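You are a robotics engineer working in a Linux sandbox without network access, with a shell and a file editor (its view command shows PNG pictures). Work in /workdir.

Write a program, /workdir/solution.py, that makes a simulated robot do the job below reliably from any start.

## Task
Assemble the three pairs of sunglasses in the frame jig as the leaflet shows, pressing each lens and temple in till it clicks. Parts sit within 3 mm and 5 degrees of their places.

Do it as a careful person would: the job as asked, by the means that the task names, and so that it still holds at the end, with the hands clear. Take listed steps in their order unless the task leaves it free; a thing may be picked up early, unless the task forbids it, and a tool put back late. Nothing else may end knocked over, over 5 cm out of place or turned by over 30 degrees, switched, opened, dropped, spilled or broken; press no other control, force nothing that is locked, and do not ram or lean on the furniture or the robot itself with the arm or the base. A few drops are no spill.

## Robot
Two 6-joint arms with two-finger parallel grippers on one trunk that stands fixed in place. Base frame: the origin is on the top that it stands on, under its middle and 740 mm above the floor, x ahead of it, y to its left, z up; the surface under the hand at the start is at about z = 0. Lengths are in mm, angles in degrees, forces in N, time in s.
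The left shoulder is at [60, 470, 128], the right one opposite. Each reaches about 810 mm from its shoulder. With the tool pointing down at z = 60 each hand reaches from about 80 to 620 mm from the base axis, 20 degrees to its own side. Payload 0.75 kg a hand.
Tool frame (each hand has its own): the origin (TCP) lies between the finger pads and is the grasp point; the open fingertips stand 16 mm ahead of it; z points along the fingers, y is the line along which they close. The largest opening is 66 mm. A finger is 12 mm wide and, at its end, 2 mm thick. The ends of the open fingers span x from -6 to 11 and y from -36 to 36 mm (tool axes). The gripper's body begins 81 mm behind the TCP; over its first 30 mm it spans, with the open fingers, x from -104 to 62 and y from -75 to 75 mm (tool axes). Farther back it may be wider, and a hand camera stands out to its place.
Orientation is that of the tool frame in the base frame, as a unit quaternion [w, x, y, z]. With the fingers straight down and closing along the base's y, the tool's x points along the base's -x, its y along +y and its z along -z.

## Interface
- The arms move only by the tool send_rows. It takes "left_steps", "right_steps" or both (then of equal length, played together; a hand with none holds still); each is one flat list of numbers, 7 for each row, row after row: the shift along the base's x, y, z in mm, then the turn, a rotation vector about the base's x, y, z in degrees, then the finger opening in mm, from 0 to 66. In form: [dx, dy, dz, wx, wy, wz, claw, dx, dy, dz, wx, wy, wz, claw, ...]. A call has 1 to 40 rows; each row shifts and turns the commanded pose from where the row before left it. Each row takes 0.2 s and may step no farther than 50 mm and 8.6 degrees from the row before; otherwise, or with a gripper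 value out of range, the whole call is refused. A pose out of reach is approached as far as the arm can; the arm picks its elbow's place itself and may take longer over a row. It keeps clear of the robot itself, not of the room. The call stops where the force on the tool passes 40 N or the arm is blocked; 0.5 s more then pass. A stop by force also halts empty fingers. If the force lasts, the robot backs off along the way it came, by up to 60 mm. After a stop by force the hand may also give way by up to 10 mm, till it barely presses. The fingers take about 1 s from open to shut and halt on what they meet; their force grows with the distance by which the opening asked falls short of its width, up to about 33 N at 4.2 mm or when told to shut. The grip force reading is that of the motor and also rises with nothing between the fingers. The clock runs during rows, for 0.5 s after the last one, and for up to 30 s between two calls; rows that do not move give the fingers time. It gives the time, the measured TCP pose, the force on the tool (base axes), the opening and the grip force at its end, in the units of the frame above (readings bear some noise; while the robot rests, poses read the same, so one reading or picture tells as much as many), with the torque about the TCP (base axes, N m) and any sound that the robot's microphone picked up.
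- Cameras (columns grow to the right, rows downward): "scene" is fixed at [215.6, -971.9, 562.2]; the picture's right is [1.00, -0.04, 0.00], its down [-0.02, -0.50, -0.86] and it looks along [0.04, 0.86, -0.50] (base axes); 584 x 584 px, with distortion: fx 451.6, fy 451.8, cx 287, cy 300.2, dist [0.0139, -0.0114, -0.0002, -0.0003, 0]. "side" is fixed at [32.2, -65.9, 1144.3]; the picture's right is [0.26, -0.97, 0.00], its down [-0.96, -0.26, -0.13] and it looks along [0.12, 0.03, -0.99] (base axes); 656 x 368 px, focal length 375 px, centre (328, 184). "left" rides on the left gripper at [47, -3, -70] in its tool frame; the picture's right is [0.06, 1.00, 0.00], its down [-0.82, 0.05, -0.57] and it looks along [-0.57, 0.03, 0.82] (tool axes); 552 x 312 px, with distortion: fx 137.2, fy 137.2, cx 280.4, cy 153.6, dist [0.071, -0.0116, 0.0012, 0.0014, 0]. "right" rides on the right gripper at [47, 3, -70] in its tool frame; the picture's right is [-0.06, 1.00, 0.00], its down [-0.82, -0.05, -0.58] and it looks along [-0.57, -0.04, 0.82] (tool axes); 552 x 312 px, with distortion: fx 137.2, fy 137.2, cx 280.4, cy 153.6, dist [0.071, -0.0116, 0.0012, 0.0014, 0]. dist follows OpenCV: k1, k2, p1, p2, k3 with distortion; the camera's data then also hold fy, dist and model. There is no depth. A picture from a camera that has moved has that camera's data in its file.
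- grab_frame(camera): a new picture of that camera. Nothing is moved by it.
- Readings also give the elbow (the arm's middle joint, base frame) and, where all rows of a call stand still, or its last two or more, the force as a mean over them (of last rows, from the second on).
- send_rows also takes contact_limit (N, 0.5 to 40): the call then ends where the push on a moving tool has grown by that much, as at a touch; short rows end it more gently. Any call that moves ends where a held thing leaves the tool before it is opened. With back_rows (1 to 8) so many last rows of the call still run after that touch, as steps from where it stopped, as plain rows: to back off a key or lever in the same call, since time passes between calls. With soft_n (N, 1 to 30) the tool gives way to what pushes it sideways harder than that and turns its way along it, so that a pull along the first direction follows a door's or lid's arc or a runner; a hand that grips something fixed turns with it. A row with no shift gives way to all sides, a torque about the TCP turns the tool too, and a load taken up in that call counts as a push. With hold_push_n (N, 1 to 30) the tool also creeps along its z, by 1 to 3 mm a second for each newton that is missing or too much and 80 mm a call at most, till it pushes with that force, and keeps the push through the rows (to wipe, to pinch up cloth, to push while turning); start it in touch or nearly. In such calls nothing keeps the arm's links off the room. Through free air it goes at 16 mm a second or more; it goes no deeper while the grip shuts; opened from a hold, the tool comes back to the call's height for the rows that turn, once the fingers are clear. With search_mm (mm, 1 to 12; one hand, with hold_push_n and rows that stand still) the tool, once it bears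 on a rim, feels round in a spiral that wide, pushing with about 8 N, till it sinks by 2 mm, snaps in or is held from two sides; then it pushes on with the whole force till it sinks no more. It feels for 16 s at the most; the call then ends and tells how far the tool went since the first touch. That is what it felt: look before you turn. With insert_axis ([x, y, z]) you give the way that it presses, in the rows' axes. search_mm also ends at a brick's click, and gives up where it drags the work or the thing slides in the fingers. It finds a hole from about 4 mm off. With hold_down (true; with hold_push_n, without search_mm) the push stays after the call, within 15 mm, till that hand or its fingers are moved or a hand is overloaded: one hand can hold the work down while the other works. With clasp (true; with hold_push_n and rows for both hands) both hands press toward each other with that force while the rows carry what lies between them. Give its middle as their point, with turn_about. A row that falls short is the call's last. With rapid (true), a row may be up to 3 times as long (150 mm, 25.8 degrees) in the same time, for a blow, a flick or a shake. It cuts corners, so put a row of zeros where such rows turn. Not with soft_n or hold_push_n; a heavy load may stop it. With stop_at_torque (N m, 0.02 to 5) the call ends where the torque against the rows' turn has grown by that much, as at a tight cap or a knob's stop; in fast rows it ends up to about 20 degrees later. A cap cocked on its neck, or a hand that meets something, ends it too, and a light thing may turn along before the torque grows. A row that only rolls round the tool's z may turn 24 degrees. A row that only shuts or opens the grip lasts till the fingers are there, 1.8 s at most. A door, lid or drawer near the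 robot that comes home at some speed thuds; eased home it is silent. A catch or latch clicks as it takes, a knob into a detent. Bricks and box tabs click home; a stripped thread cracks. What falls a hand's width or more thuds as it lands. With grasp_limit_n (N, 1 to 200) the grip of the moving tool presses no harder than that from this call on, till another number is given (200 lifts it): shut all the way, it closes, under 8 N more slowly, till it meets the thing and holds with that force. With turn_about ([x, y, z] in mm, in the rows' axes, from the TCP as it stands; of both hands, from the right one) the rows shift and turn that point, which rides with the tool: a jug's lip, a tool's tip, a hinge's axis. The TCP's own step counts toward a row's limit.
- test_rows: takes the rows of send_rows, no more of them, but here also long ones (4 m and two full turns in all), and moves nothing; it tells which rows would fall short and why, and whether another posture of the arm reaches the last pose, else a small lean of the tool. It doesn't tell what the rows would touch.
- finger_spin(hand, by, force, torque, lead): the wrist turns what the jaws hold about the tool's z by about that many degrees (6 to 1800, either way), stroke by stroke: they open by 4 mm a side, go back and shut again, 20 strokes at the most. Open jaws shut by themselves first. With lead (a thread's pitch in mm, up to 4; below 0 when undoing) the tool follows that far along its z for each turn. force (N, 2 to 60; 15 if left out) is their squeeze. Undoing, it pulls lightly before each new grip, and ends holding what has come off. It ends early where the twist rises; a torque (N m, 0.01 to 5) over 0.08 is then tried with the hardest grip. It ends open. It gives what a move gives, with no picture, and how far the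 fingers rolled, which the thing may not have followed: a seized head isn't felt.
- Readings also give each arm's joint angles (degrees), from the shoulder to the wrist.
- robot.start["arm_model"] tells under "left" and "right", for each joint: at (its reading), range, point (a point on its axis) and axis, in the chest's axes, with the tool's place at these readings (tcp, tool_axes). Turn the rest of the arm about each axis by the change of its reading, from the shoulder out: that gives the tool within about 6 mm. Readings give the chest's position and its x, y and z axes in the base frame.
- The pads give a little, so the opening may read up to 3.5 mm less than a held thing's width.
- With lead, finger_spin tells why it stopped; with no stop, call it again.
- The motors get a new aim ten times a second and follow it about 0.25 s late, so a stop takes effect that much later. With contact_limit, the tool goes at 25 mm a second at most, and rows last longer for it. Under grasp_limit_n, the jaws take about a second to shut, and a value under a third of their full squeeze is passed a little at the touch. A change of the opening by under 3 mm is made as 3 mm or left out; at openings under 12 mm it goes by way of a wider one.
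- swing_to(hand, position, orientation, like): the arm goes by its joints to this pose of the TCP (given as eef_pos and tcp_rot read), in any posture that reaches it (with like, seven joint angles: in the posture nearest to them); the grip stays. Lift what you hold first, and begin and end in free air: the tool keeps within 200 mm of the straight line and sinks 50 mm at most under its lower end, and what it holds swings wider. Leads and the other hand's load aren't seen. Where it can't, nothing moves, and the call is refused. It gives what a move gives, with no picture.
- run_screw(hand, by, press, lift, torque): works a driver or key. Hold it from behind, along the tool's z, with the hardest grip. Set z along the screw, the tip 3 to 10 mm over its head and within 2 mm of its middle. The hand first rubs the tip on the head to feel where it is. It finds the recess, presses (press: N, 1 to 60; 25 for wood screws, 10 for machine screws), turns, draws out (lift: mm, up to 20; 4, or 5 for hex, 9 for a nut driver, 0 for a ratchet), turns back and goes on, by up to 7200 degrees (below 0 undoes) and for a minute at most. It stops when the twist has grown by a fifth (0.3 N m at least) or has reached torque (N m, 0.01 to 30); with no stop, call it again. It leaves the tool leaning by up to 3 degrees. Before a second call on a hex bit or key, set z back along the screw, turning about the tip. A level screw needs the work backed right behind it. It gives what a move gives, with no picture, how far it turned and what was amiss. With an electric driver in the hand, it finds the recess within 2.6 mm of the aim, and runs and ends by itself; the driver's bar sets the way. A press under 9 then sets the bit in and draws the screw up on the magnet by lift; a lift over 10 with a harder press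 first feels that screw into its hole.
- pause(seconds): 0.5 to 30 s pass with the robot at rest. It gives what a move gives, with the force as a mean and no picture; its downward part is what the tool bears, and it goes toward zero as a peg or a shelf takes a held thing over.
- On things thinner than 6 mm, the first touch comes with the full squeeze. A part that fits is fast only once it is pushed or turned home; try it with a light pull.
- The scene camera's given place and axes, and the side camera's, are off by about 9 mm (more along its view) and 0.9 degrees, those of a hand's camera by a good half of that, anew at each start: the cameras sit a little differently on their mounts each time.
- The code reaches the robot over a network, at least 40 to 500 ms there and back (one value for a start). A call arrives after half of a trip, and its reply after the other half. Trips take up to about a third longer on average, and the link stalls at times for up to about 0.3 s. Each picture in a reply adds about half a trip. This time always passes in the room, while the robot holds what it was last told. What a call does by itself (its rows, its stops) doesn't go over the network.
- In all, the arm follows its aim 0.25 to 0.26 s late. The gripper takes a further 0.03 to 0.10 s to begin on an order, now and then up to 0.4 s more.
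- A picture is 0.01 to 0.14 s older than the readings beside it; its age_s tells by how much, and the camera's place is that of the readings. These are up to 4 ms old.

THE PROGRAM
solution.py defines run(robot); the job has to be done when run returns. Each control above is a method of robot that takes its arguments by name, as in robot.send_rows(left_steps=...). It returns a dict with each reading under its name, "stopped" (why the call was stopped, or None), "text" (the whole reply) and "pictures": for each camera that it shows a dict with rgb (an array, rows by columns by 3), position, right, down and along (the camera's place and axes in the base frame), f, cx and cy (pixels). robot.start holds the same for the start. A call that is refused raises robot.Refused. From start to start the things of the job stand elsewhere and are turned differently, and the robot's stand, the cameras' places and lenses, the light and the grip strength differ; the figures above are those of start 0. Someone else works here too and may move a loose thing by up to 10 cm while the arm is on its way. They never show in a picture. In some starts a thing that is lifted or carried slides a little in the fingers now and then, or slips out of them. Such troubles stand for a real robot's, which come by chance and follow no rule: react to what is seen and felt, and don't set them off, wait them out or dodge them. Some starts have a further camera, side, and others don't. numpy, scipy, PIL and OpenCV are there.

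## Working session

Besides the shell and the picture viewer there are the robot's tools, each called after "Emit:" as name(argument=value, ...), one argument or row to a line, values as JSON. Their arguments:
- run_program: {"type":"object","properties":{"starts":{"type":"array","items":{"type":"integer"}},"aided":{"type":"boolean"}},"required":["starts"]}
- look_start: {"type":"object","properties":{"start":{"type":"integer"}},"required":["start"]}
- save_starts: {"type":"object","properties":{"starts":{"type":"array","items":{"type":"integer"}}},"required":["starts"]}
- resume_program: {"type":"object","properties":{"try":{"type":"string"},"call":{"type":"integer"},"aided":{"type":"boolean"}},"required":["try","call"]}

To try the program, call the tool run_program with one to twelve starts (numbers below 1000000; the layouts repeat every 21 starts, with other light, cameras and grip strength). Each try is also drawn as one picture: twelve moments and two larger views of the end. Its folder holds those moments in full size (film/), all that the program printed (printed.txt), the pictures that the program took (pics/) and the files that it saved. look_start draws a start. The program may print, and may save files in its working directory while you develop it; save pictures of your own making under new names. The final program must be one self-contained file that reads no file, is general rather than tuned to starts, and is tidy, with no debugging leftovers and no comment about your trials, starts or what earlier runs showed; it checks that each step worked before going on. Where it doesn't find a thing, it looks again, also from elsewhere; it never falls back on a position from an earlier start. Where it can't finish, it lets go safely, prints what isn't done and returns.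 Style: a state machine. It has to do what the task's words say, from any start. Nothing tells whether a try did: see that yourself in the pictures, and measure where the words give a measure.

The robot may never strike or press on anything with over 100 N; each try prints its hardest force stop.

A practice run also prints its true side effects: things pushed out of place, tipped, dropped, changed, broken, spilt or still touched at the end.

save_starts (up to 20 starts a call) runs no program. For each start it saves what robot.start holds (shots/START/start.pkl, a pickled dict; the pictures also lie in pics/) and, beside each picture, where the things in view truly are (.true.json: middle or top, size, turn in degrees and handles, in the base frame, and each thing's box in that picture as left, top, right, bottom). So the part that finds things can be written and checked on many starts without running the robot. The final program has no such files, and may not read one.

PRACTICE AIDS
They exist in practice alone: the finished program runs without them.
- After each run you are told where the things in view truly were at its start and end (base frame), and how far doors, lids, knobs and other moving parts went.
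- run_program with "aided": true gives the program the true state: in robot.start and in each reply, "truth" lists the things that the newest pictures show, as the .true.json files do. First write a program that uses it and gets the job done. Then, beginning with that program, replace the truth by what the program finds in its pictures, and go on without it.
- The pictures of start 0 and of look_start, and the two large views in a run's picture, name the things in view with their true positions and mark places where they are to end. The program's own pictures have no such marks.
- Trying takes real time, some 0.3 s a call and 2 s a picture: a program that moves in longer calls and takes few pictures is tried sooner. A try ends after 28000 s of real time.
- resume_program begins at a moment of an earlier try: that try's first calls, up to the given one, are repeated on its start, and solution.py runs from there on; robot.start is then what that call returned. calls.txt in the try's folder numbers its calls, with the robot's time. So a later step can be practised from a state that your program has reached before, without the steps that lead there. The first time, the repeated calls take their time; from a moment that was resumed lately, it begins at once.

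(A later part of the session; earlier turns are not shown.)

```bash
cd /workdir; cat src/a_geometry.py src/b_models.py src/c_vision.py
```

```text
import copy
import itertools

import cv2
import numpy as np
from scipy.optimize import least_squares
from scipy.spatial import cKDTree
from scipy.spatial.transform import Rotation


# ---------------------------------------------------------------- poses (mm, degrees)

def frame(rotation=np.eye(3), position=(0, 0, 0)):
    pose = np.eye(4)
    pose[:3, :3], pose[:3, 3] = rotation, position
    return pose


def shift(x=0.0, y=0.0, z=0.0):
    return frame(position=(x, y, z))


def turn(axis, angle):
    c, s = np.cos(np.radians(angle)), np.sin(np.radians(angle))
    j, k = (axis + 1) % 3, (axis + 2) % 3
    pose = np.eye(4)
    pose[j, j], pose[j, k], pose[k, j], pose[k, k] = c, -s, s, c
    return pose


def rx(angle):
    return turn(0, angle)


def ry(angle):
    return turn(1, angle)


def rz(angle):
    return turn(2, angle)


def inverse(pose):
    return frame(pose[:3, :3].T, -pose[:3, :3].T @ pose[:3, 3])


def carry(pose, points):
    return np.asarray(points, float) @ pose[:3, :3].T + pose[:3, 3]


def nudged(pose, step):
    """The pose shifted by step[:3] and turned by step[3:] about its own origin, in outer axes."""
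    spin = cv2.Rodrigues(np.radians(np.asarray(step[3:6], float)))[0]
    return frame(spin @ pose[:3, :3], pose[:3, 3] + step[:3])


def difference(goal, pose):
    """The step with which nudged() takes pose to goal."""
    spin = Rotation.from_matrix(goal[:3, :3] @ pose[:3, :3].T).as_rotvec(degrees=True)
    return np.r_[goal[:3, 3] - pose[:3, 3], spin]


def heading(vector):
    return np.degrees(np.arctan2(vector[1], vector[0]))


def norm(vectors):
    return np.linalg.norm(vectors, axis=-1)


def unit(vectors):
    return vectors / np.maximum(norm(vectors)[..., None], 1e-9)


def box(xs, ys, zs):
    return np.array(list(itertools.product(xs, ys, zs)), float)


def information(*spreads):
    return np.diag(1 / np.square(np.array(spreads, float)))


# ---------------------------------------------------------------- arm kinematics

UPPER_ARM, ELBOW_OFFSET, FOREARM, HAND = 300.0, 60.0, 300.0, 199.8
JOINT_LOW = np.array([-170, -98, 14, -165, 12, -168.0])
JOINT_HIGH = np.array([170, 66, 170, 165, 121, 168.0])
DOWN = ry(180)
FLANGE = ry(90)


def links(shoulder, q):
    """Frames at the elbow, the wrist and the tool."""
    elbow = frame(position=shoulder) @ rz(q[0]) @ ry(q[1]) @ shift(ELBOW_OFFSET, 0, UPPER_ARM)
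    wrist = elbow @ ry(q[2] - 90) @ shift(FOREARM) @ rx(q[3]) @ ry(q[4]) @ rx(q[5])
    return elbow, wrist, wrist @ shift(HAND) @ FLANGE


def forward(shoulder, q):
    return links(shoulder, q)[2]


def backward(shoulder, pose):
    """Joint angles for a tool pose, elbow up and wrist bent down; None out of reach."""
    wrist = pose[:3, 3] - HAND * pose[:3, 2] - shoulder
    upper, span = np.hypot(UPPER_ARM, ELBOW_OFFSET), norm(wrist)
    if not 20 < span < upper + FOREARM:
        return None
    crank = np.degrees(np.arctan2(ELBOW_OFFSET, UPPER_ARM))
    at_shoulder = np.degrees(np.arccos((upper**2 + span**2 - FOREARM**2) / (2 * upper * span)))
    at_elbow = np.degrees(np.arccos((upper**2 + FOREARM**2 - span**2) / (2 * upper * FOREARM)))
    q1 = heading(wrist)
    q2 = heading([wrist[2], norm(wrist[:2])]) - at_shoulder - crank
    q3 = 180 - at_elbow + crank
    m = (rz(q1) @ ry(q2 + q3 - 90))[:3, :3].T @ pose[:3, :3] @ FLANGE[:3, :3].T
    q5 = np.degrees(np.arccos(np.clip(m[0, 0], -1, 1)))
    return np.array([q1, q2, q3, heading([-m[2, 0], m[1, 0]]), q5, heading([m[0, 2], m[0, 1]])])


def jacobian(shoulder, q):
    """Shift (mm) and turn (degrees) of the tool for a degree of each joint."""
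    pose = forward(shoulder, q)
    return np.array([difference(forward(shoulder, q + 0.001 * step), pose) for step in np.eye(6)]).T / 0.001


def between(start, goal, count):
    """Poses evenly spaced on the straight way, the goal included."""
    step = difference(goal, start)
    return [nudged(start, step * k / count) for k in range(1, count + 1)]


def steps_needed(start, goal, length, angle):
    step = difference(goal, start)
    return int(np.ceil(max(norm(step[:3]) / length, norm(step[3:]) / angle, 1e-6)))
# ---------------------------------------------------------------- shapes of the things

def oval(harmonics, angles):
    """Points of a closed curve given by the Fourier terms of its radius."""
    radius = harmonics[0] + sum(c * np.cos(k * angles) + s * np.sin(k * angles)
                                for k, (c, s) in enumerate(harmonics[1:], 1))
    return np.c_[radius * np.cos(angles), radius * np.sin(angles)]


JIG_TOP, STATIONS = 12.0, (80.0, 0.0, -80.0)
PRINTED_EYE = (27.67, (0, 0.72), (-2.32, -0.37), (-1.57, 0.01), (-0.89, 0.01), (0.47, -0.12), (0.28, 0.08), (0.1, 0))
JIG_PLATE = box((-125.3, 122.7), (-97, 97), (0, JIG_TOP))


def printed_lines():
    angles = np.linspace(0, 2 * np.pi, 44, endpoint=False)
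    ring, ahead = oval(PRINTED_EYE, angles), oval(PRINTED_EYE, angles + 0.01)
    points, tangents = [], []
    for station, side in itertools.product(STATIONS, (-1, 1)):
        points.append(np.c_[(ring + [station, 34.5]) * [1, side], np.full(len(ring), JIG_TOP)])
        tangents.append(np.c_[unit(ahead - ring) * [1, side], np.zeros(len(ring))])
    return np.concatenate(points), np.concatenate(tangents)


def prism(profile, ys):
    """Corners of an (x, z) profile drawn out along y."""
    return np.array([(x, y, z) for y in ys for x, z in profile], float)


FINGERTIP, SHUT_OVERLAP = 16.9, 2.1
FINGER = [
    np.r_[box((-1.44, 8.58), (-0.13, 1.82), [FINGERTIP]),
          [(-31.2, 8.29, -65.8), (13.2, 8.29, -65.8), (18.7, 23.92, -33.7), (-15.4, 23.92, -29.8), (14.6, 23.92, -65.8)]],
    prism([(17.7, -58.7), (21.2, -58.0), (23.9, -56.4), (25.4, -54.8), (26.5, -52.9), (27.1, -50.8),
           (27.4, -48.3), (26.9, -45.5), (25.4, -42.5), (16.6, -33.2)], (12, 26.51)),
    box((-0.4, 19.6), (12, 26.51), (-71.8, -54.8)),
]


def fingers(opening):
    half = (opening if opening > 0.3 else -SHUT_OVERLAP) / 2
    return [(piece + [0, half, 0]) * [1, side, 1] for side in (1, -1) for piece in FINGER]
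# ---------------------------------------------------------------- pictures

def whole(image):
    """Mask of all of a picture but its border."""
    return np.pad(np.ones((image.shape[0] - 4, image.shape[1] - 4), np.uint8), 2)


class Shot:
    """A picture with its lens; pose is the camera's best known pose in the base frame."""

    def __init__(self, picture):
        self.rgb = np.asarray(picture["rgb"], np.float32)
        self.focal = np.array([picture["f"], picture.get("fy", picture["f"])])
        self.centre = np.array([picture["cx"], picture["cy"]])
        self.distortion = np.array(picture.get("dist", np.zeros(5)), float)
        u, _, v = np.linalg.svd(np.array([picture[k] for k in ("right", "down", "along")]).T)
        self.pose = frame(u @ v, picture["position"])
        self.free = whole(self.rgb)

    def flat(self, points):
        """Points on the ideal picture plane at distance 1."""
        local = (points - self.pose[:3, 3]) @ self.pose[:3, :3]
        return local[..., :2] / np.maximum(local[..., 2:], 1.0)

    def bend(self, flat):
        k1, k2, p1, p2, k3 = self.distortion
        x, y = np.clip(flat[..., 0], -30, 30), np.clip(flat[..., 1], -30, 30)
        r2 = np.minimum(x * x + y * y, 5.0)
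        gain = 1 + r2 * (k1 + r2 * (k2 + r2 * k3))
        bent = np.stack([x * gain + 2 * p1 * x * y + p2 * (r2 + 2 * x * x),
                         y * gain + 2 * p2 * x * y + p1 * (r2 + 2 * y * y)], -1)
        return bent * self.focal + self.centre

    def pixels(self, points):
        return self.bend(self.flat(points))

    def sample(self, pixels, image=None):
        """Values at a two-dimensional array of pixels."""
        image = self.rgb if image is None else image
        return cv2.remap(image, pixels.astype(np.float32), None, cv2.INTER_LINEAR)

    def sees(self, pixels, mask=None):
        mask = self.free if mask is None else mask
        column = np.clip(np.rint(pixels[..., 0]), 0, mask.shape[1] - 1).astype(int)
        row = np.clip(np.rint(pixels[..., 1]), 0, mask.shape[0] - 1).astype(int)
        return mask[row, column] > 0

    def cover(self, pieces, pose, margin=0):
        """Mask of the pixels that convex pieces cover."""
        mask = np.zeros_like(self.free)
        steps = np.linspace(0, 1, 4, endpoint=False)[:, None]
        for piece in pieces:
            flat = np.clip(self.flat(carry(pose, piece)), -30, 30).astype(np.float32)
            hull = cv2.convexHull(flat)[:, 0]
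            rim = hull[:, None] + steps * (np.roll(hull, -1, 0) - hull)[:, None]
            cv2.fillPoly(mask, [np.rint(self.bend(rim.reshape(-1, 2))).astype(np.int32)], 1)
        return cv2.dilate(mask, np.ones((2 * margin + 1,) * 2, np.uint8))


def greenness(rgb):
    return rgb[..., 1] - 0.65 * rgb[..., 0] - 0.35 * rgb[..., 2]


def is_mat(rgb):
    return greenness(rgb) > 0.2 * rgb[..., 1] + 4


# ---------------------------------------------------------------- fitting models to pictures

def outline_edges(shot, pieces, corners, spacing):
    """Places on the outline of a union of convex pieces: two corners each and the first one's share."""
    flat = (np.clip(shot.flat(corners), -4, 4) * shot.focal).astype(np.float32)
    low = flat.min(0) - 3
    canvas = np.zeros(np.ceil(2 * (flat.max(0) + 3 - low))[::-1].astype(int), np.uint8)
    starts, ends, first = [], [], 0
    for piece in pieces:
        hull = first + cv2.convexHull(flat[first:first + len(piece)], returnPoints=False)[:, 0]
        cv2.fillConvexPoly(canvas, np.rint(32 * (flat[hull] - low)).astype(np.int32), 1, shift=4)
        starts.append(hull)
        ends.append(np.roll(hull, -1))
        first += len(piece)
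    starts, ends = np.concatenate(starts), np.concatenate(ends)
    marks = np.cumsum(norm(flat[ends] - flat[starts])) / spacing
    places = np.arange(0.5, marks[-1])
    edge = np.searchsorted(marks, places)
    share = ((marks[edge] - places) / np.diff(marks, prepend=0)[edge])[:, None]
    a, b = starts[edge], ends[edge]
    along = unit(flat[b] - flat[a])
    beside = share * flat[a] + (1 - share) * flat[b] + 1.3 * along[:, ::-1] * [1, -1]
    column, row = np.rint(2 * (beside - low)).astype(int).T
    keep = (canvas[row, column] == 0) & (np.abs(flat[np.c_[a, b]]).max((1, 2)) < 3.9 * shot.focal[0])
    return a[keep], b[keep], share[keep]


def silhouette(shot, pieces, pose, spacing=3.0):
    """Points on the outline of a union of convex pieces, with tangents that run clockwise."""
    corners = carry(pose, np.concatenate(pieces))
    a, b, share = outline_edges(shot, pieces, corners, spacing)
    return share * corners[a] + (1 - share) * corners[b], unit(corners[b] - corners[a])


def search_lines(shot, points, tangents, kind, reach, mask=None):
    """Candidate edges on short lines across an outline: their offsets (pixels) and strengths.

    Kinds: a "dark" thing on any ground, a "pale" thing on the mat, a thin printed "line".
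    """
    pixels = shot.pixels(points)
    slopes = np.stack([shot.pixels(points + 0.1 * axis) - pixels for axis in np.eye(3)], -1) * 10
    along = unit(np.einsum("nij,nj->ni", slopes, tangents))
    across = along[:, ::-1] * [1, -1]
    keep = shot.sees(pixels + 2 * across, mask) & shot.sees(pixels - 2 * across, mask)
    points, pixels, slopes, along, across = (a[keep] for a in (points, pixels, slopes, along, across))
    if len(points) == 0:
        return None
    offsets = np.arange(-reach - 3, reach + 3.1, 0.5)
    lines = pixels[:, None] + offsets[:, None] * across[:, None]
    colours = sum(shot.sample(lines + side * along[:, None]) for side in (-1, 0, 1)) / 3
    colours = cv2.GaussianBlur(colours, (7, 1), 1.0)
    level = colours[..., 1]
    if kind == "line":
        flanks = np.minimum(level[:, :-8], level[:, 8:])
        signal = (level[:, :-8] + level[:, 8:] - 2 * level[:, 4:-4]) / (flanks + 20) / 0.06
        signal = signal * (flanks > level[:, 4:-4]) * ~is_mat(colours[:, 4:-4])
    else:
        green, on_mat = greenness(colours), is_mat(colours[:, 8:])
        signal = (green[:, 5:-3] - green[:, 3:-5]) / (0.12 * np.maximum(green[:, 8:], 0) + 1.5) * on_mat
        if kind == "dark":
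            signal += (level[:, 5:-3] - level[:, 3:-5]) / (0.1 * level[:, 8:] + 3) * ~on_mat
    before, middle, after = signal[:, :-2], signal[:, 1:-1], signal[:, 2:]
    peak = (middle > before) & (middle >= after) & (middle > 0.4) & shot.sees(lines[:, 5:-5], mask)
    fine = 0.25 * (after - before) / np.maximum(2 * middle - before - after, 1e-6)
    strength = np.where(peak, middle**2 / (middle**2 + 1), 0)
    return points, np.einsum("ni,nij->nj", across, slopes), offsets[5:-5] + peak * fine, strength


class Model:
    """A rigid thing: convex pieces with an outline of some kind, and printed lines."""

    def __init__(self, pieces, kind="dark", lines=None, spacing=3.0):
        self.pieces, self.kind, self.lines, self.spacing = pieces, kind, lines, spacing

    def observe(self, shot, pose, reach, mask=None):
        """Groups of search lines, each with whether its outline may look swollen by blur."""
        outline = silhouette(shot, self.pieces, pose, self.spacing)
        groups = [(search_lines(shot, *outline, self.kind, reach, mask), 1.0)]
        if self.lines is not None:
            points, tangents = carry(pose, self.lines[0]), self.lines[1] @ pose[:3, :3].T
            groups.append((search_lines(shot, points, tangents, "line", reach, mask), 0.0))
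        return [(*group, swells) for group, swells in groups if group is not None]


class Fit:
    def __init__(self, pose, score=0.0, count=0, certainty=np.zeros((6, 6))):
        self.pose, self.score, self.count, self.certainty = pose, score, count, certainty


def fit(observe, pose, prior, widths=(4, 2, 1, 0.7), centre=None):
    """Pose at which a model's outline lies on the pictures' edges, drawn towards a prior.

    observe(pose, reach) gives the groups of search lines; widths (pixels) go from coarse to fine.
    The score is the share of the outline that found an edge.
    """
    centre = pose if centre is None else centre
    result = Fit(pose)
    for width in widths:
        groups = observe(pose, np.ceil(2.2 * width + 0.4))
        if sum(len(group[0]) for group in groups) < 8:
            return Fit(pose)
        points, slopes, offsets, strength = (np.concatenate([g[k] for g in groups]) for k in range(4))
        swelling = np.concatenate([np.tile(g[4] * row, (len(g[0]), 1))
                                   for g, row in zip(groups, np.eye(len(groups)))])
        jacobian = np.c_[slopes, np.radians(np.cross(points - pose[:3, 3], slopes)), swelling]
        pull = np.eye(jacobian.shape[1]) * 30
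        pull[:6, :6] = prior
        goal = np.r_[difference(centre, pose), np.zeros(len(groups))]
        step = np.zeros(len(goal))
        for _ in range(5):
            near = strength * np.exp(-0.5 * ((offsets - (jacobian @ step)[:, None]) / width) ** 2)
            total = near.sum(1)
            target = (near * offsets).sum(1) / (total + 1e-9)
            found = total / (total + 0.15)
            weighted = jacobian.T * (found / width**2)
            normal = weighted @ jacobian
            step = np.linalg.solve(normal + pull, weighted @ target + pull @ goal)
        pose = nudged(pose, step)
        result = Fit(pose, float(np.minimum(found / 0.8, 1).mean()), len(points), normal[:6, :6])
    return result


# ---------------------------------------------------------------- searching in views from above

class Chart:
    """A level grid of cells on which pictures are laid out as if seen from straight above."""

    def __init__(self, xs, ys, cell):
        self.cell = cell
        self.grid = np.stack(np.meshgrid(np.arange(*xs, cell), np.arange(*ys, cell), indexing="ij"), -1)

    def view(self, shot, height, image=None):
        """The picture's values at the cells, and which cells it shows."""
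        pixels = shot.pixels(np.dstack([self.grid, np.full(self.grid.shape[:2], height)]))
        return shot.sample(pixels, image), shot.sees(pixels)

    def sweep(self, layers, stamps, yaws):
        """Best score and its yaw at each cell; each layer has a stamp of points and weights."""
        best, best_yaw = np.full(self.grid.shape[:2], -np.inf), np.zeros(self.grid.shape[:2])
        for yaw in yaws:
            total = 0
            for layer, (points, weights) in zip(layers, stamps):
                cells = np.rint(points @ rz(yaw)[:2, :2].T / self.cell).astype(int)
                reach = np.abs(cells).max(0)
                kernel = np.zeros(2 * reach + 1, np.float32)
                np.add.at(kernel, tuple((cells + reach).T), weights)
                total = total + cv2.filter2D(np.float32(layer), -1, kernel, borderType=cv2.BORDER_CONSTANT)
            best, best_yaw = np.maximum(best, total), np.where(total > best, yaw, best_yaw)
        return best, best_yaw

    def peaks(self, score, yaw, count, apart):
        """The highest peaks, each as its score and a pose on the mat."""
        size = 2 * int(apart / self.cell) + 1
        rows, columns = np.nonzero(score >= cv2.dilate(score, np.ones((size, size), np.uint8)))
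        order = np.argsort(-score[rows, columns])[:count]
        return [(score[r, c], shift(*self.grid[r, c]) @ rz(yaw[r, c])) for r, c in zip(rows[order], columns[order])]


def edge_stamp(corners, band):
    """Stamp of a rectangle: plus just inside its edges, minus just outside."""
    low, high = corners[:, :2].min(0), corners[:, :2].max(0)
    points = box(*[np.arange(a - band, b + band, 1.5) for a, b in zip(low, high)], [0])[:, :2]
    depth = np.minimum(points - low, high - points).min(1)
    rim = np.abs(depth) < band
    return points[rim], np.sign(depth[rim]) / rim.sum()


def paleness(rgb):
    """1 on the white and grey fixtures, -1 on the mat, 0 on the rest."""
    mat = is_mat(rgb)
    return np.where(mat, -1.0, (rgb.min(-1) > 100) * 1.0)


def find_fingers(shot, opening):
    """Coarse shift of the fingers from their nominal place before the camera, by the edges of their tips."""
    points, tangents = silhouette(shot, fingers(opening), np.eye(4), 2.5)
    near_tip = (points[:, 2] > -12) | ((points[:, 0] < -2) & (points[:, 2] > -25))
    points, tangents = points[near_tip], tangents[near_tip]
    across = 1.3 * unit(np.cross(tangents, points - shot.pose[:3, 3]))
    level = np.log(cv2.GaussianBlur(shot.rgb[..., 1], None, 1.2) + 10)
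    sideways = np.arange(-16, 16.1, 1.6)
    shifts = box(sideways, sideways, np.arange(-30, 30.1, 2.0)) @ shot.pose[:3, :3].T
    moved = points + shifts[:, None]
    contrast = shot.sample(shot.pixels(moved + across), level) - shot.sample(shot.pixels(moved - across), level)
    return shift(*shifts[np.clip(contrast, -0.4, 0.4).sum(1).argmax()])


def fit_fingers(shots, pose):
    """Pose of the fingers in pictures whose poses are given in the tool's frame."""
    def observe(pose, reach):
        groups = []
        for shot in shots:
            points, tangents = silhouette(shot, fingers(shot.opening), pose, 4.0)
            blade = points[:, 2] - pose[2, 3] > -53
            groups.append(search_lines(shot, points[blade], tangents[blade], "dark", reach))
        return [(*group, 1.0) for group in groups if group is not None]
    return fit(observe, pose, information(5, 5, 5, 0.6, 0.6, 0.6), (5, 4, 3, 2, 1, 0.7, 0.7), np.eye(4))


def find_jig(shot):
    """Fit of the jig in a picture whose pose is given in the base frame."""
    chart = Chart((80, 680), (-400, 400), 3.0)
    rgb, seen = chart.view(shot, JIG_TOP + 3)
    blue = (rgb[..., 2] - rgb[..., 0] > 0.35 * rgb[..., 2] + 5) & (rgb[..., 2] > 1.1 * rgb[..., 1])
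    seats = np.concatenate([box(station + np.arange(-1, 24, 3), side * np.arange(66, 79, 3), [0])[:, :2]
                            for station in STATIONS for side in (-1, 1)])
    score, yaw = chart.sweep([paleness(rgb) * seen, blue & seen],
                             [edge_stamp(JIG_PLATE, 12), (seats, 1.5 / len(seats))], np.arange(-24, 25, 2))
    fits = [fit(lambda pose, reach: JIG.observe(shot, pose, reach), guess,
                information(20, 20, 15, 3, 3, 4), (4, 3, 2, 1.5, 1, 0.7))
            for _, guess in chart.peaks(score, yaw, 2, 30)]
    return max(fits, key=lambda found: found.score * (found.count > 150))


JIG = Model([JIG_PLATE], "pale", printed_lines(), 6.0)
```

```bash
cd /workdir; cat src/d_arm.py src/e_calibration.py
```

```text
# ---------------------------------------------------------------- an arm

class Setback(Exception):
    """A step did not go as planned and has to be tried anew."""


FRICTION_BAND = np.array([0.16, 0.92, 0.58, 0.25, 0.32, 0.26])
JOINT_STIFFNESS = np.radians([43.0, 265.0, 227.0, 78.0, 37.0, 10.4])
OPEN = 66.0


class Arm:
    """One arm with its camera. Poses are true ones in the jig's frame, joints are as they are read."""

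    def __init__(self, robot, side):
        self.robot, self.side, self.sign = robot, side, 1 if side == "left" else -1
        start = robot.start
        self.shoulder = np.add(start["chest position"], start["arm_model"][side]["point"][1])
        self.mount, self.offsets = np.eye(4), np.zeros(6)
        self.claw, self.lead = OPEN, np.array([0, -0.4, -0.7, 0, 0, 0.0])
        self.note(start)
        self.trace = []
        self.command = self.read_pose
        self.read_camera = self.camera = inverse(self.read_pose) @ Shot(start["pictures"][side]).pose

    def note(self, reply):
        w, x, y, z = reply[self.side + "_tcp_rot"]
        self.read_pose = frame(Rotation.from_quat([x, y, z, w]).as_matrix(), reply[self.side + "_eef_pos"])
        self.q = backward(self.shoulder, self.read_pose)
        self.opening, self.force = reply[self.side + "_grip_width"], np.array(reply[self.side + "_force"])
        self.reply = reply

    def place(self, q):
        return self.mount @ forward(self.shoulder, q + self.offsets)

    @property
    def pose(self):
        return self.place(self.q)

    def joints(self, pose):
        """Joints for a pose; None where it is out of reach."""
        q = backward(self.shoulder, inverse(self.mount) @ pose)
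        if q is None or (q < JOINT_LOW).any() or (q > JOINT_HIGH).any():
            return None
        return q - self.offsets

    def play(self, aims, **options):
        """Sends one row for each joint aim; tells whether all of them ran."""
        for first in range(0, len(aims), 40):
            rows = []
            for aim in aims[first:first + 40]:
                goal = forward(self.shoulder, aim)
                rows += [*difference(goal, self.command), self.claw]
                self.command = goal
            self.note(self.robot.send_rows(**{self.side + "_steps": [float(v) for v in rows]}, **options))
            if self.reply["stopped"]:
                self.command = self.read_pose
                return False
        return True

    def paced(self, aims, length=45.0, angle=8.2):
        """The aims with as many between them as the limits of a row ask for."""
        rows, last = [], backward(self.shoulder, self.command)
        for aim in aims:
            ways = [forward(self.shoulder, q) for q in np.linspace(last, aim, 9)]
            longest = np.max([(norm(step[:3]) / length, norm(step[3:]) / angle)
                              for step in map(difference, ways[1:], ways)])
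            rows += list(np.linspace(last, aim, int(8 * longest) + 2)[1:])
            last = aim
        return rows

    def travel(self, *waypoints, claw=None):
        """A quick move by the joints through free air."""
        self.claw = self.claw if claw is None else claw
        aims = [q + self.lead for q in waypoints]
        if not self.play(self.paced(aims + 2 * aims[-1:])):
            raise Setback(f"the {self.side} arm was stopped on its way")

    def glide(self, goal, pace=6.0, claw=None, **options):
        """A straight move in which each joint's aim leads it by its friction; tells whether it got through."""
        self.claw = self.claw if claw is None else claw
        path = [self.q] + [self.joints(p) for p in between(self.pose, goal, steps_needed(self.pose, goal, pace, pace / 2))]
        if any(q is None for q in path):
            raise Setback(f"the {self.side} arm cannot reach that far")
        ways = np.clip(np.diff(path, axis=0) * (len(path) - 1) / 0.04, -1, 1)
        aims = [q + self.lead + way * FRICTION_BAND for q, way in zip(path, [ways[0], *ways])]
        if not self.play(self.paced(aims + 2 * aims[-1:] + [path[-1] + self.lead]), **options):
            return False
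        self.miss = path[-1] - self.q
        return True

    def approach(self, goal, way=(0, 0, -1), tolerance=0.25, tries=5, point=(0, 0, 0)):
        """Comes to a pose with each joint moving as it will on the way ahead, and repeats that till it is met."""
        q, ahead = self.joints(goal), self.joints(shift(*way) @ goal)
        if q is None or ahead is None:
            raise Setback(f"the {self.side} arm cannot reach that far")
        side = np.where(ahead - q < -0.002, -1, 1)
        aim, run_up = q + self.lead + side * FRICTION_BAND, side * (2.4 * FRICTION_BAND + 0.1) + 2 * (ahead - q)
        for attempt in range(tries):
            if not self.play(self.paced([aim - run_up, aim - run_up, aim, aim])):
                raise Setback(f"the {self.side} arm was stopped on its way")
            miss = difference(goal @ shift(*point), self.pose @ shift(*point))
            self.trace.append((self.side, attempt, side, self.q, aim - self.q, miss))
            if norm(miss[:3]) < tolerance:
                break
            if attempt == 0 and norm(miss[3:]) > 0.8:
                aim = aim + q - self.q
            else:
                aim = backward(self.shoulder, shift(*miss[:3] @ self.mount[:3, :3]) @ self.command)
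        return miss

    def look(self):
        """A picture with the fingers masked out."""
        shot = Shot(self.robot.grab_frame(camera=self.side)["pictures"][self.side])
        self.q = shot.q = backward(self.shoulder, shot.pose @ inverse(self.read_camera))
        shot.opening, shot.tool = self.opening, self.pose
        shot.pose = shot.tool @ self.camera
        shot.free &= 1 - shot.cover(fingers(self.opening), shot.tool, 2)
        return shot

    def viewpoint(self, target, distance, yaw, tilt=0.0, lean=0.0):
        """Tool pose from which the camera has a clear sight of a point."""
        return shift(*target) @ rz(yaw) @ DOWN @ ry(-tilt) @ rx(lean) @ shift(0.1 * distance - 47, 0, 70 - distance)
# ---------------------------------------------------------------- calibration on the fingers and the jig

def in_tool_frame(arm, shot):
    bare = copy.copy(shot)
    bare.pose, bare.free = arm.read_camera, whole(shot.rgb)
    return bare


def calibrate_camera(arm, shots):
    """Finds where the camera truly sits on the hand."""
    shots = [in_tool_frame(arm, shot) for shot in shots]
    found = fit_fingers(shots, find_fingers(shots[0], shots[0].opening))
    if found.score > 0.6:
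        arm.camera = inverse(found.pose) @ arm.read_camera
    return found.score > 0.6


def sighting(shot, found):
    """What a fit of the jig tells: the joints, the jig's pose before the camera, and its weight."""
    spread = np.linalg.inv(found.certainty + 1e-6 * np.eye(6)) + np.diag([0.15, 0.15, 0.15, 0.04, 0.04, 0.04]) ** 2
    axes = np.kron(np.eye(2), found.pose[:3, :3])
    return shot.q, inverse(shot.pose) @ found.pose, np.linalg.cholesky(np.linalg.inv(spread)).T @ axes


def calibrate_joints(arm, sightings):
    """Finds the arm's place beside the jig and the zero of its joints."""
    q, seen, _ = sightings[0]
    first = forward(arm.shoulder, q) @ arm.camera @ seen
    spreads = np.array([50, 50, 1.0, 20, 0.4, 0.4, 1.5, 1.5, 1.5])

    def mount(x):
        return inverse(shift(first[0, 3] + x[0], first[1, 3] + x[1], x[2]) @ rz(heading(first[:3, 0]) + x[3]))

    def misses(x):
        jigs = [mount(x) @ forward(arm.shoulder, q + np.r_[0, x[4:]]) @ arm.camera @ seen for q, seen, _ in sightings]
        return np.concatenate([s[2] @ difference(jig, np.eye(4)) for s, jig in zip(sightings, jigs)] + [x / spreads])

    x = least_squares(misses, np.zeros(9), loss="soft_l1", f_scale=2.0).x
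    arm.mount, arm.offsets = mount(x), np.r_[0, x[4:]]
    return np.sqrt(np.mean(misses(x) ** 2))
```

```bash
cd /workdir; cat mk.py harness.py p_common.py lib.py m_front.py m_temple.py
```

```text
"""mk.py [probe.py]: dev build of solution.py; 'final' = sources only"""
import sys,glob
src='\n\n'.join(open(f).read() for f in sorted(glob.glob('/workdir/src/*.py')))
if sys.argv[1:]!=['final']:
    src+='\n\n'+open('/workdir/harness.py').read()
    for f in sys.argv[1:]: src+='\n\n'+open(f).read()
compile(src,'solution.py','exec'); open('/workdir/solution.py','w').write(src)
"""dev only: logging wrapper; exec'd after the sources"""
import pickle,time,os
np.set_printoptions(precision=2,suppress=True,linewidth=200)
LOG=[]
class Spy:
    def __init__(s,robot,n=0): s.r=robot; s.start=robot.start; s.Refused=robot.Refused; s.n=n; s.truth=robot.start.get('truth'); s.t=robot.start.get('t',0)
    def __getattr__(s,k):
        f=getattr(s.r,k)
        def g(**kw):
            r=f(**kw); s.n+=1; s.t=r.get('t',s.t)
            if r.get('truth'): s.truth=r['truth']
            if k!='grab_frame': LOG.append(dict(kind=k,n=s.n,kw=kw,r={a:b for a,b in r.items() if a!='pictures'}))
            extra=[l for l in r.get('text','').split('\n') if not l.startswith(('t:','left','right','chest'))]
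            if k!='grab_frame' and (r.get('stopped') or extra): print(f'   [{s.n} t={s.t}]',r.get('stopped'),'|'.join(extra)[:400])
            return r
        return g
_look=Arm.look
def look(self,*a,**k):
    shot=_look(self,*a,**k); shot.n=self.robot.n
    LOG.append(dict(kind='shot',n=self.robot.n,side=self.side,shot=shot,truth=self.robot.truth)); return shot
Arm.look=look
def pack(s):
    d=dict(s.__dict__); d['rgb']=d['rgb'].astype(np.uint8); return d
def dump():
    pickle.dump([dict(e,shot=pack(e['shot'])) if e['kind']=='shot' else e for e in LOG],open('log.pkl','wb'))
def park(arm):
    up=arm.pose.copy(); up[2,3]=max(up[2,3],240)
    home=backward(arm.shoulder,shift(290,arm.sign*430,250)@DOWN)
    q=arm.joints(up)
    arm.travel(*([q] if q is not None and arm.pose[2,3]<200 else []),home)
def calibrate(arm):
    s=-arm.sign
    shots=[arm.look()]; print('cam',calibrate_camera(arm,shots),difference(arm.camera,arm.read_camera))
    arm.travel(arm.joints(arm.viewpoint((350,0,0),330,s*60,12)))
    shot=arm.look(); f=find_jig(shot); print('jig',f.score,f.count,difference(f.pose,np.eye(4)))
    S=[sighting(shot,f)]; calibrate_joints(arm,S); shots.append(shot)
    for target,d,yaw,tilt,lean,claw in (((0,0,12),210,110,18,0,45),((0,30,12),200,90,55,0,25),((30,0,12),200,45,35,0,66),((0,-20,12),200,-10,30,0,35),((-50,-30,12),190,10,0,-12,15),((-20,0,12),170,70,10,0,66)):
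        q=arm.joints(arm.viewpoint(np.multiply(target,(1,s,1)),d,s*yaw,tilt,s*lean)); print(q)
        if q is None: continue
        arm.travel(q,claw=claw); shot=arm.look(); shots.append(shot)
        f=fit(lambda T,r:JIG.observe(shot,T,r),np.eye(4),information(8,8,8,2,2,2),(4,3,2,1,.7,.7))
        if f.score>.55: S.append(sighting(shot,f))
        chi=calibrate_joints(arm,S); print(round(f.score,2),f.count,difference(f.pose,np.eye(4)),'chi',round(chi,2),arm.offsets,difference(inverse(arm.mount),np.eye(4)),'lead',backward(arm.shoulder,arm.command)-arm.q)
    print('cam',calibrate_camera(arm,shots),difference(arm.camera,arm.read_camera),calibrate_joints(arm,S),arm.offsets,difference(inverse(arm.mount),np.eye(4)))
import os,glob,pickle,time
os.environ.setdefault('OMP_NUM_THREADS','1'); os.environ.setdefault('OPENBLAS_NUM_THREADS','1')
_here=os.environ.get('SRC','/workdir/src')
for _f in sorted(glob.glob(_here+'/*.py')): exec(compile(open(_f).read(),_f,'exec'))
np.set_printoptions(precision=2,suppress=True,linewidth=200)
cv2.setNumThreads(1)
def load(run): return pickle.load(open(glob.glob(f'/workdir/runs/{run}/log.pkl')[0],'rb'))
def draw(shot,items,s=3,crop=None,gamma=0.8):
    """items: (pieces,pose) or points"""
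    im=cv2.resize((255*(shot.rgb[...,::-1]/255)**gamma).astype(np.uint8),None,fx=s,fy=s,interpolation=cv2.INTER_CUBIC)
    C=[(0,255,255),(255,0,255),(255,255,0),(0,128,255),(255,255,255)]; allp=[]
    for k,it in enumerate(items):
        P=silhouette(shot,it[0],it[1],2.0)[0] if isinstance(it,tuple) else np.reshape(it,(-1,3))
        uv=(shot.pixels(P)+0.5)*s-0.5; allp.append(uv)
        for u in uv:
            if np.abs(u).max()<1e4: cv2.circle(im,(int(u[0]*16),int(u[1]*16)),12,C[k%5],-1,cv2.LINE_AA,4)
    if crop:
        c=np.median(allp[0],0) if crop[0]<0 else None; w,h=abs(crop[0])*s,crop[1]*s
        if c is None: c=(allp[0].min(0)+allp[0].max(0))/2
        im=cv2.getRectSubPix(im,(int(w),int(h)),(float(np.round(c[0])),float(np.round(c[1]))))
    return im
from util import sheet,plot
def unpack(d):
    s=Shot.__new__(Shot); s.__dict__.update(d); s.rgb=s.rgb.astype(np.float32); return s
def shots(run):
    out=[]
    for e in load(run):
        if e['kind']=='shot': s=unpack(e['shot']); s.side=e['side']; s.truth=e['truth']; s.n=e['n']; out.append(s)
    return out
def ortho(shot,T,xs,ys,res=.15,gamma=.8,grid=10):
    """view of plane z=0 of frame T; x to the right, y up"""
    X,Y=np.meshgrid(np.arange(*xs,res),np.arange(ys[1],ys[0],-res)); P=carry(T,np.dstack([X,Y,0*X]))
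    im=cv2.remap(shot.rgb,shot.pixels(P).astype(np.float32),None,cv2.INTER_CUBIC)
    im=np.ascontiguousarray((255*(np.clip(im[...,::-1],0,255)/255)**gamma).astype(np.uint8))
    if grid:
        for x in np.arange(np.ceil(xs[0]/grid)*grid,xs[1],grid):
            for y in np.arange(np.ceil(ys[0]/grid)*grid,ys[1],grid):
                cv2.circle(im,(int((x-xs[0])/res),int((ys[1]-y)/res)),3 if x==0 or y==0 else 1,(0,255,255),-1)
    return im
def mounts(run): e=load(run)[-1]; return dict(left=e['mounts'][0],right=e['mounts'][1]),e['T']
from ba import *
A=np.linspace(0,2*np.pi,29)
def build(x,extra=None):
    h=[x[0],*x[1:15].reshape(7,2)]; ring=oval(h,A)
    tang=unit(oval(h,A+.01)-oval(h,A-.01)); nrm=tang[:,::-1]*[1,-1]
    w=x[15]+x[16]*np.cos(A)+x[17]*np.cos(2*A)+x[18]*np.sin(A)+x[19]*np.cos(3*A)
    H,c1,c2,c3,c4,z0,z1,z2,z3=x[20:29]
    sec=[(0*w,z0),(0*w+c1,0),(w-c2,0),(w,z1),(w,z2),(w-c3,H),(0*w+c4,H),(0*w,z3)]
    loops=np.stack([np.c_[ring+nrm*u[:,None]+[0,34.5],np.full(len(A),z)] for u,z in sec],1)
    half=[np.r_[a,b] for a,b in zip(loops,loops[1:])]
    bx0,bx1,by0,by1,bz,lz=x[29:35]
    half+=[box((bx0,bx1),(by0,by1),(0,bz)),box((bx0,bx1),(60,by0),(0,lz))]
    gx,gd,gw,gz0,gz1=x[35:40]
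    sect=lambda y:[(gx-gd*(y/8)**2+gw*np.cos(t),y,(gz0+gz1)/2+(gz1-gz0)/2*np.sin(t)) for t in np.radians(np.arange(0,360,45))]
    half+=[np.r_[sect(0),sect(4)],np.r_[sect(4),sect(9.5)]]
    half+=[np.r_[x[40:52].reshape(4,3),[(0,9.5,5),(-15,14,5)]]]
    return [p*[1,s,1] for s in (1,-1) for p in half]
x0=np.r_[PRINTED_EYE[0]-7.3,np.ravel(PRINTED_EYE[1:]), 5.3,.5,.3,0,0, 6,1,1,1.3,1.8,1,1.2,4.6,4, 5.5,16.5,62.5,70.5,12,6, 13,2,2.2,1,5.5, -4,9,9.5, -11,11,9.5, -2,7.5,7, -13,11,7]
sx=np.r_[1,np.full(14,.5),np.full(5,.7),1,np.full(8,.7),np.full(6,1.5),np.full(5,1.5),np.full(12,1.5)]
if __name__=='__main__':
    obs=[];poses=[]
    for k,(run,name,ids) in enumerate((('010_start6','red sunglass front',range(8,18)),('010_start14','black sunglass front',range(8,16)))):
        S=shots(run); M,T=mounts(run); t=T[name]
        F=M['left']@shift(*t['centre'][:2],0)@rz(t['yaw']+90); sh=[S[i] for i in ids if i<len(S)]
        m=Model(build(x0)); 
        best=max((fit(lambda P,r:[g for s in sh for g in m.observe(s,P,r)],F@shift(dx,dy,0),information(6,6,1,.5,.5,3),(5,3,2,1)) for dx in (-6,0,6) for dy in (-6,0,6)),key=lambda f:f.score)
        print(best.score,difference(best.pose,F))
        for s in sh: obs.append((s,len(poses),None,k)); poses.append(best.pose)
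    x,P,sd=adjust(build,x0,sx,obs,poses,[information(.7,.7,.7,.3,.3,.3)]*len(poses),widths=(2,1.5,1,1,.7,.7,.5,.5),swell=.3)
    print(x,'\n',sd); print(np.array([difference(a,b) for a,b in zip(P,poses)]))
    pickle.dump((x,P),open('front.pkl','wb'))
    c=np.concatenate(build(x)); print(c.min(0),c.max(0))
    sheet([draw(o[0],[(build(x),p)],s=4,crop=(200,130)) for o,p in list(zip(obs,P))[2:18:3]],'v/a.png',cols=2,s=1,flip=False)
from ba import *
K0=np.array([(0,0,12,4.1,2),(0,0,35,3.8,2),(0,0,60,3.2,2),(0,0.5,82,2.6,2),(-.6,1.3,94,2.5,2),(-3.5,2.3,105,2.5,2),(-9,3.4,113.5,2.7,2),(-15,4.6,120,3,2),(-25,7,132.5,3.4,2),(-34.4,9.5,144,3.3,2)])
def build(x,hand=1):
    k=x[:50].reshape(10,5); c=k[:,:3]; t=unit(np.gradient(c*[1,0,1],axis=0)); w=t[:,::-1]*[1,0,-1]
    ca,cb=x[50:52]
    sec=[(1,cb),(ca,1),(-ca,1),(-1,cb),(-1,-cb),(-ca,-1),(ca,-1),(1,-cb)]
    loops=np.stack([c+w*(u*k[:,3:4])+np.array([0,1,0])*(v*k[:,4:5]) for u,v in sec],1)
    pa,pb,pl,ka,kb,kl=x[52:58]
    pcs=[box((-pa,pa),(-pb,pb),(0,pl)),box((-ka,ka),(-kb,kb),(pl,kl))]+[np.r_[a,b] for a,b in zip(loops,loops[1:])]
    return [p*[1,hand,1] for p in pcs]
x0=np.r_[K0.ravel(),.7,.45,3,1.5,6,4.4,2.4,12]
sx=np.r_[np.array([(.05,.05,.3,.6,.6)]+[(.05,1,.01,.6,.6)]*2+[(1.5,2,.01,.6,.6)]*6+[(1.5,3,1.5,.6,.6)]).ravel(),.15,.15,np.full(6,.7)]
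def lie(p,head,left=1): return shift(*p)@rz(head)@frame(np.array([(0,-left,0),(0,0,-left),(1,0,0)]).T)
if __name__=='__main__':
    obs=[];poses=[]
    S=shots('010_start6'); M,T=mounts('010_start6')
    for k,(name,ids,p,head) in enumerate((('black right-hand plug-in temple',range(38,49),(62,28,2.5),186.3),('brown left-hand plug-in temple',range(49,56),(-66,-23,2.5),7))):
        t=T[name]; F=M['right']@shift(*t['centre'][:2],0)@rz(t['yaw']-90)@lie(p,head); sh=[S[i] for i in ids]
        res=[]
        for hand in (1,-1):
            m=Model(build(x0,hand))
            f=max((fit(lambda P,r:[g for s in sh for g in m.observe(s,P,r)],F@shift(0,-dz,0)@rz(a)@rx(b),information(4,4,4,10,10,10),(5,3,2,1,.7)) for dz,a,b in ((0,0,0),(3,15,0),(3,-15,0),(3,0,3))),key=lambda f:f.score)
            print(name,hand,f.score,difference(f.pose,F)); res.append((f.score,hand,f.pose))
        _,hand,P=max(res,key=lambda r:r[0])
        for s in sh: obs.append((s,len(poses),hand,k)); poses.append(P)
    x,P,sd=adjust(build,x0,sx,obs,poses,[information(.6,.6,.6,.25,.25,.25)]*len(poses),widths=(2,1.5,1,1),swell=.1)
    for it in range(3):
        for k in (0,1):
            ii=[i for i,o in enumerate(obs) if o[3]==k]; m=Model(build(x,obs[ii[0]][2]))
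            f=fit(lambda Q,r:[g for i in ii for g in m.observe(obs[i][0],Q,r)],poses[ii[0]],information(4,4,4,10,10,10),(2,1,.7)); print(f.score,f.pose[:3,:3].T.round(3).tolist(),f.pose[:3,3])
            for i in ii: poses[i]=f.pose
        x,P,sd=adjust(build,x,sx,obs,poses,[information(.6,.6,.6,.25,.25,.25)]*len(poses),widths=(1,.7,.5),swell=.1,verbose=it==2)
    print(x[:50].reshape(10,5),x[50:],'\n',sd[50:]); print(np.array([difference(a,b) for a,b in zip(P,poses)]))
    pickle.dump((x,P),open('temple.pkl','wb'))
    c=np.concatenate(build(x)); print(c.min(0),c.max(0))
    sheet([draw(obs[i][0],[(build(x,obs[i][2]),P[i])],s=3)[0:390,440:1240] for i in (3,5,8,9,12,16)],'v/a.png',cols=2,s=1,flip=False)
```

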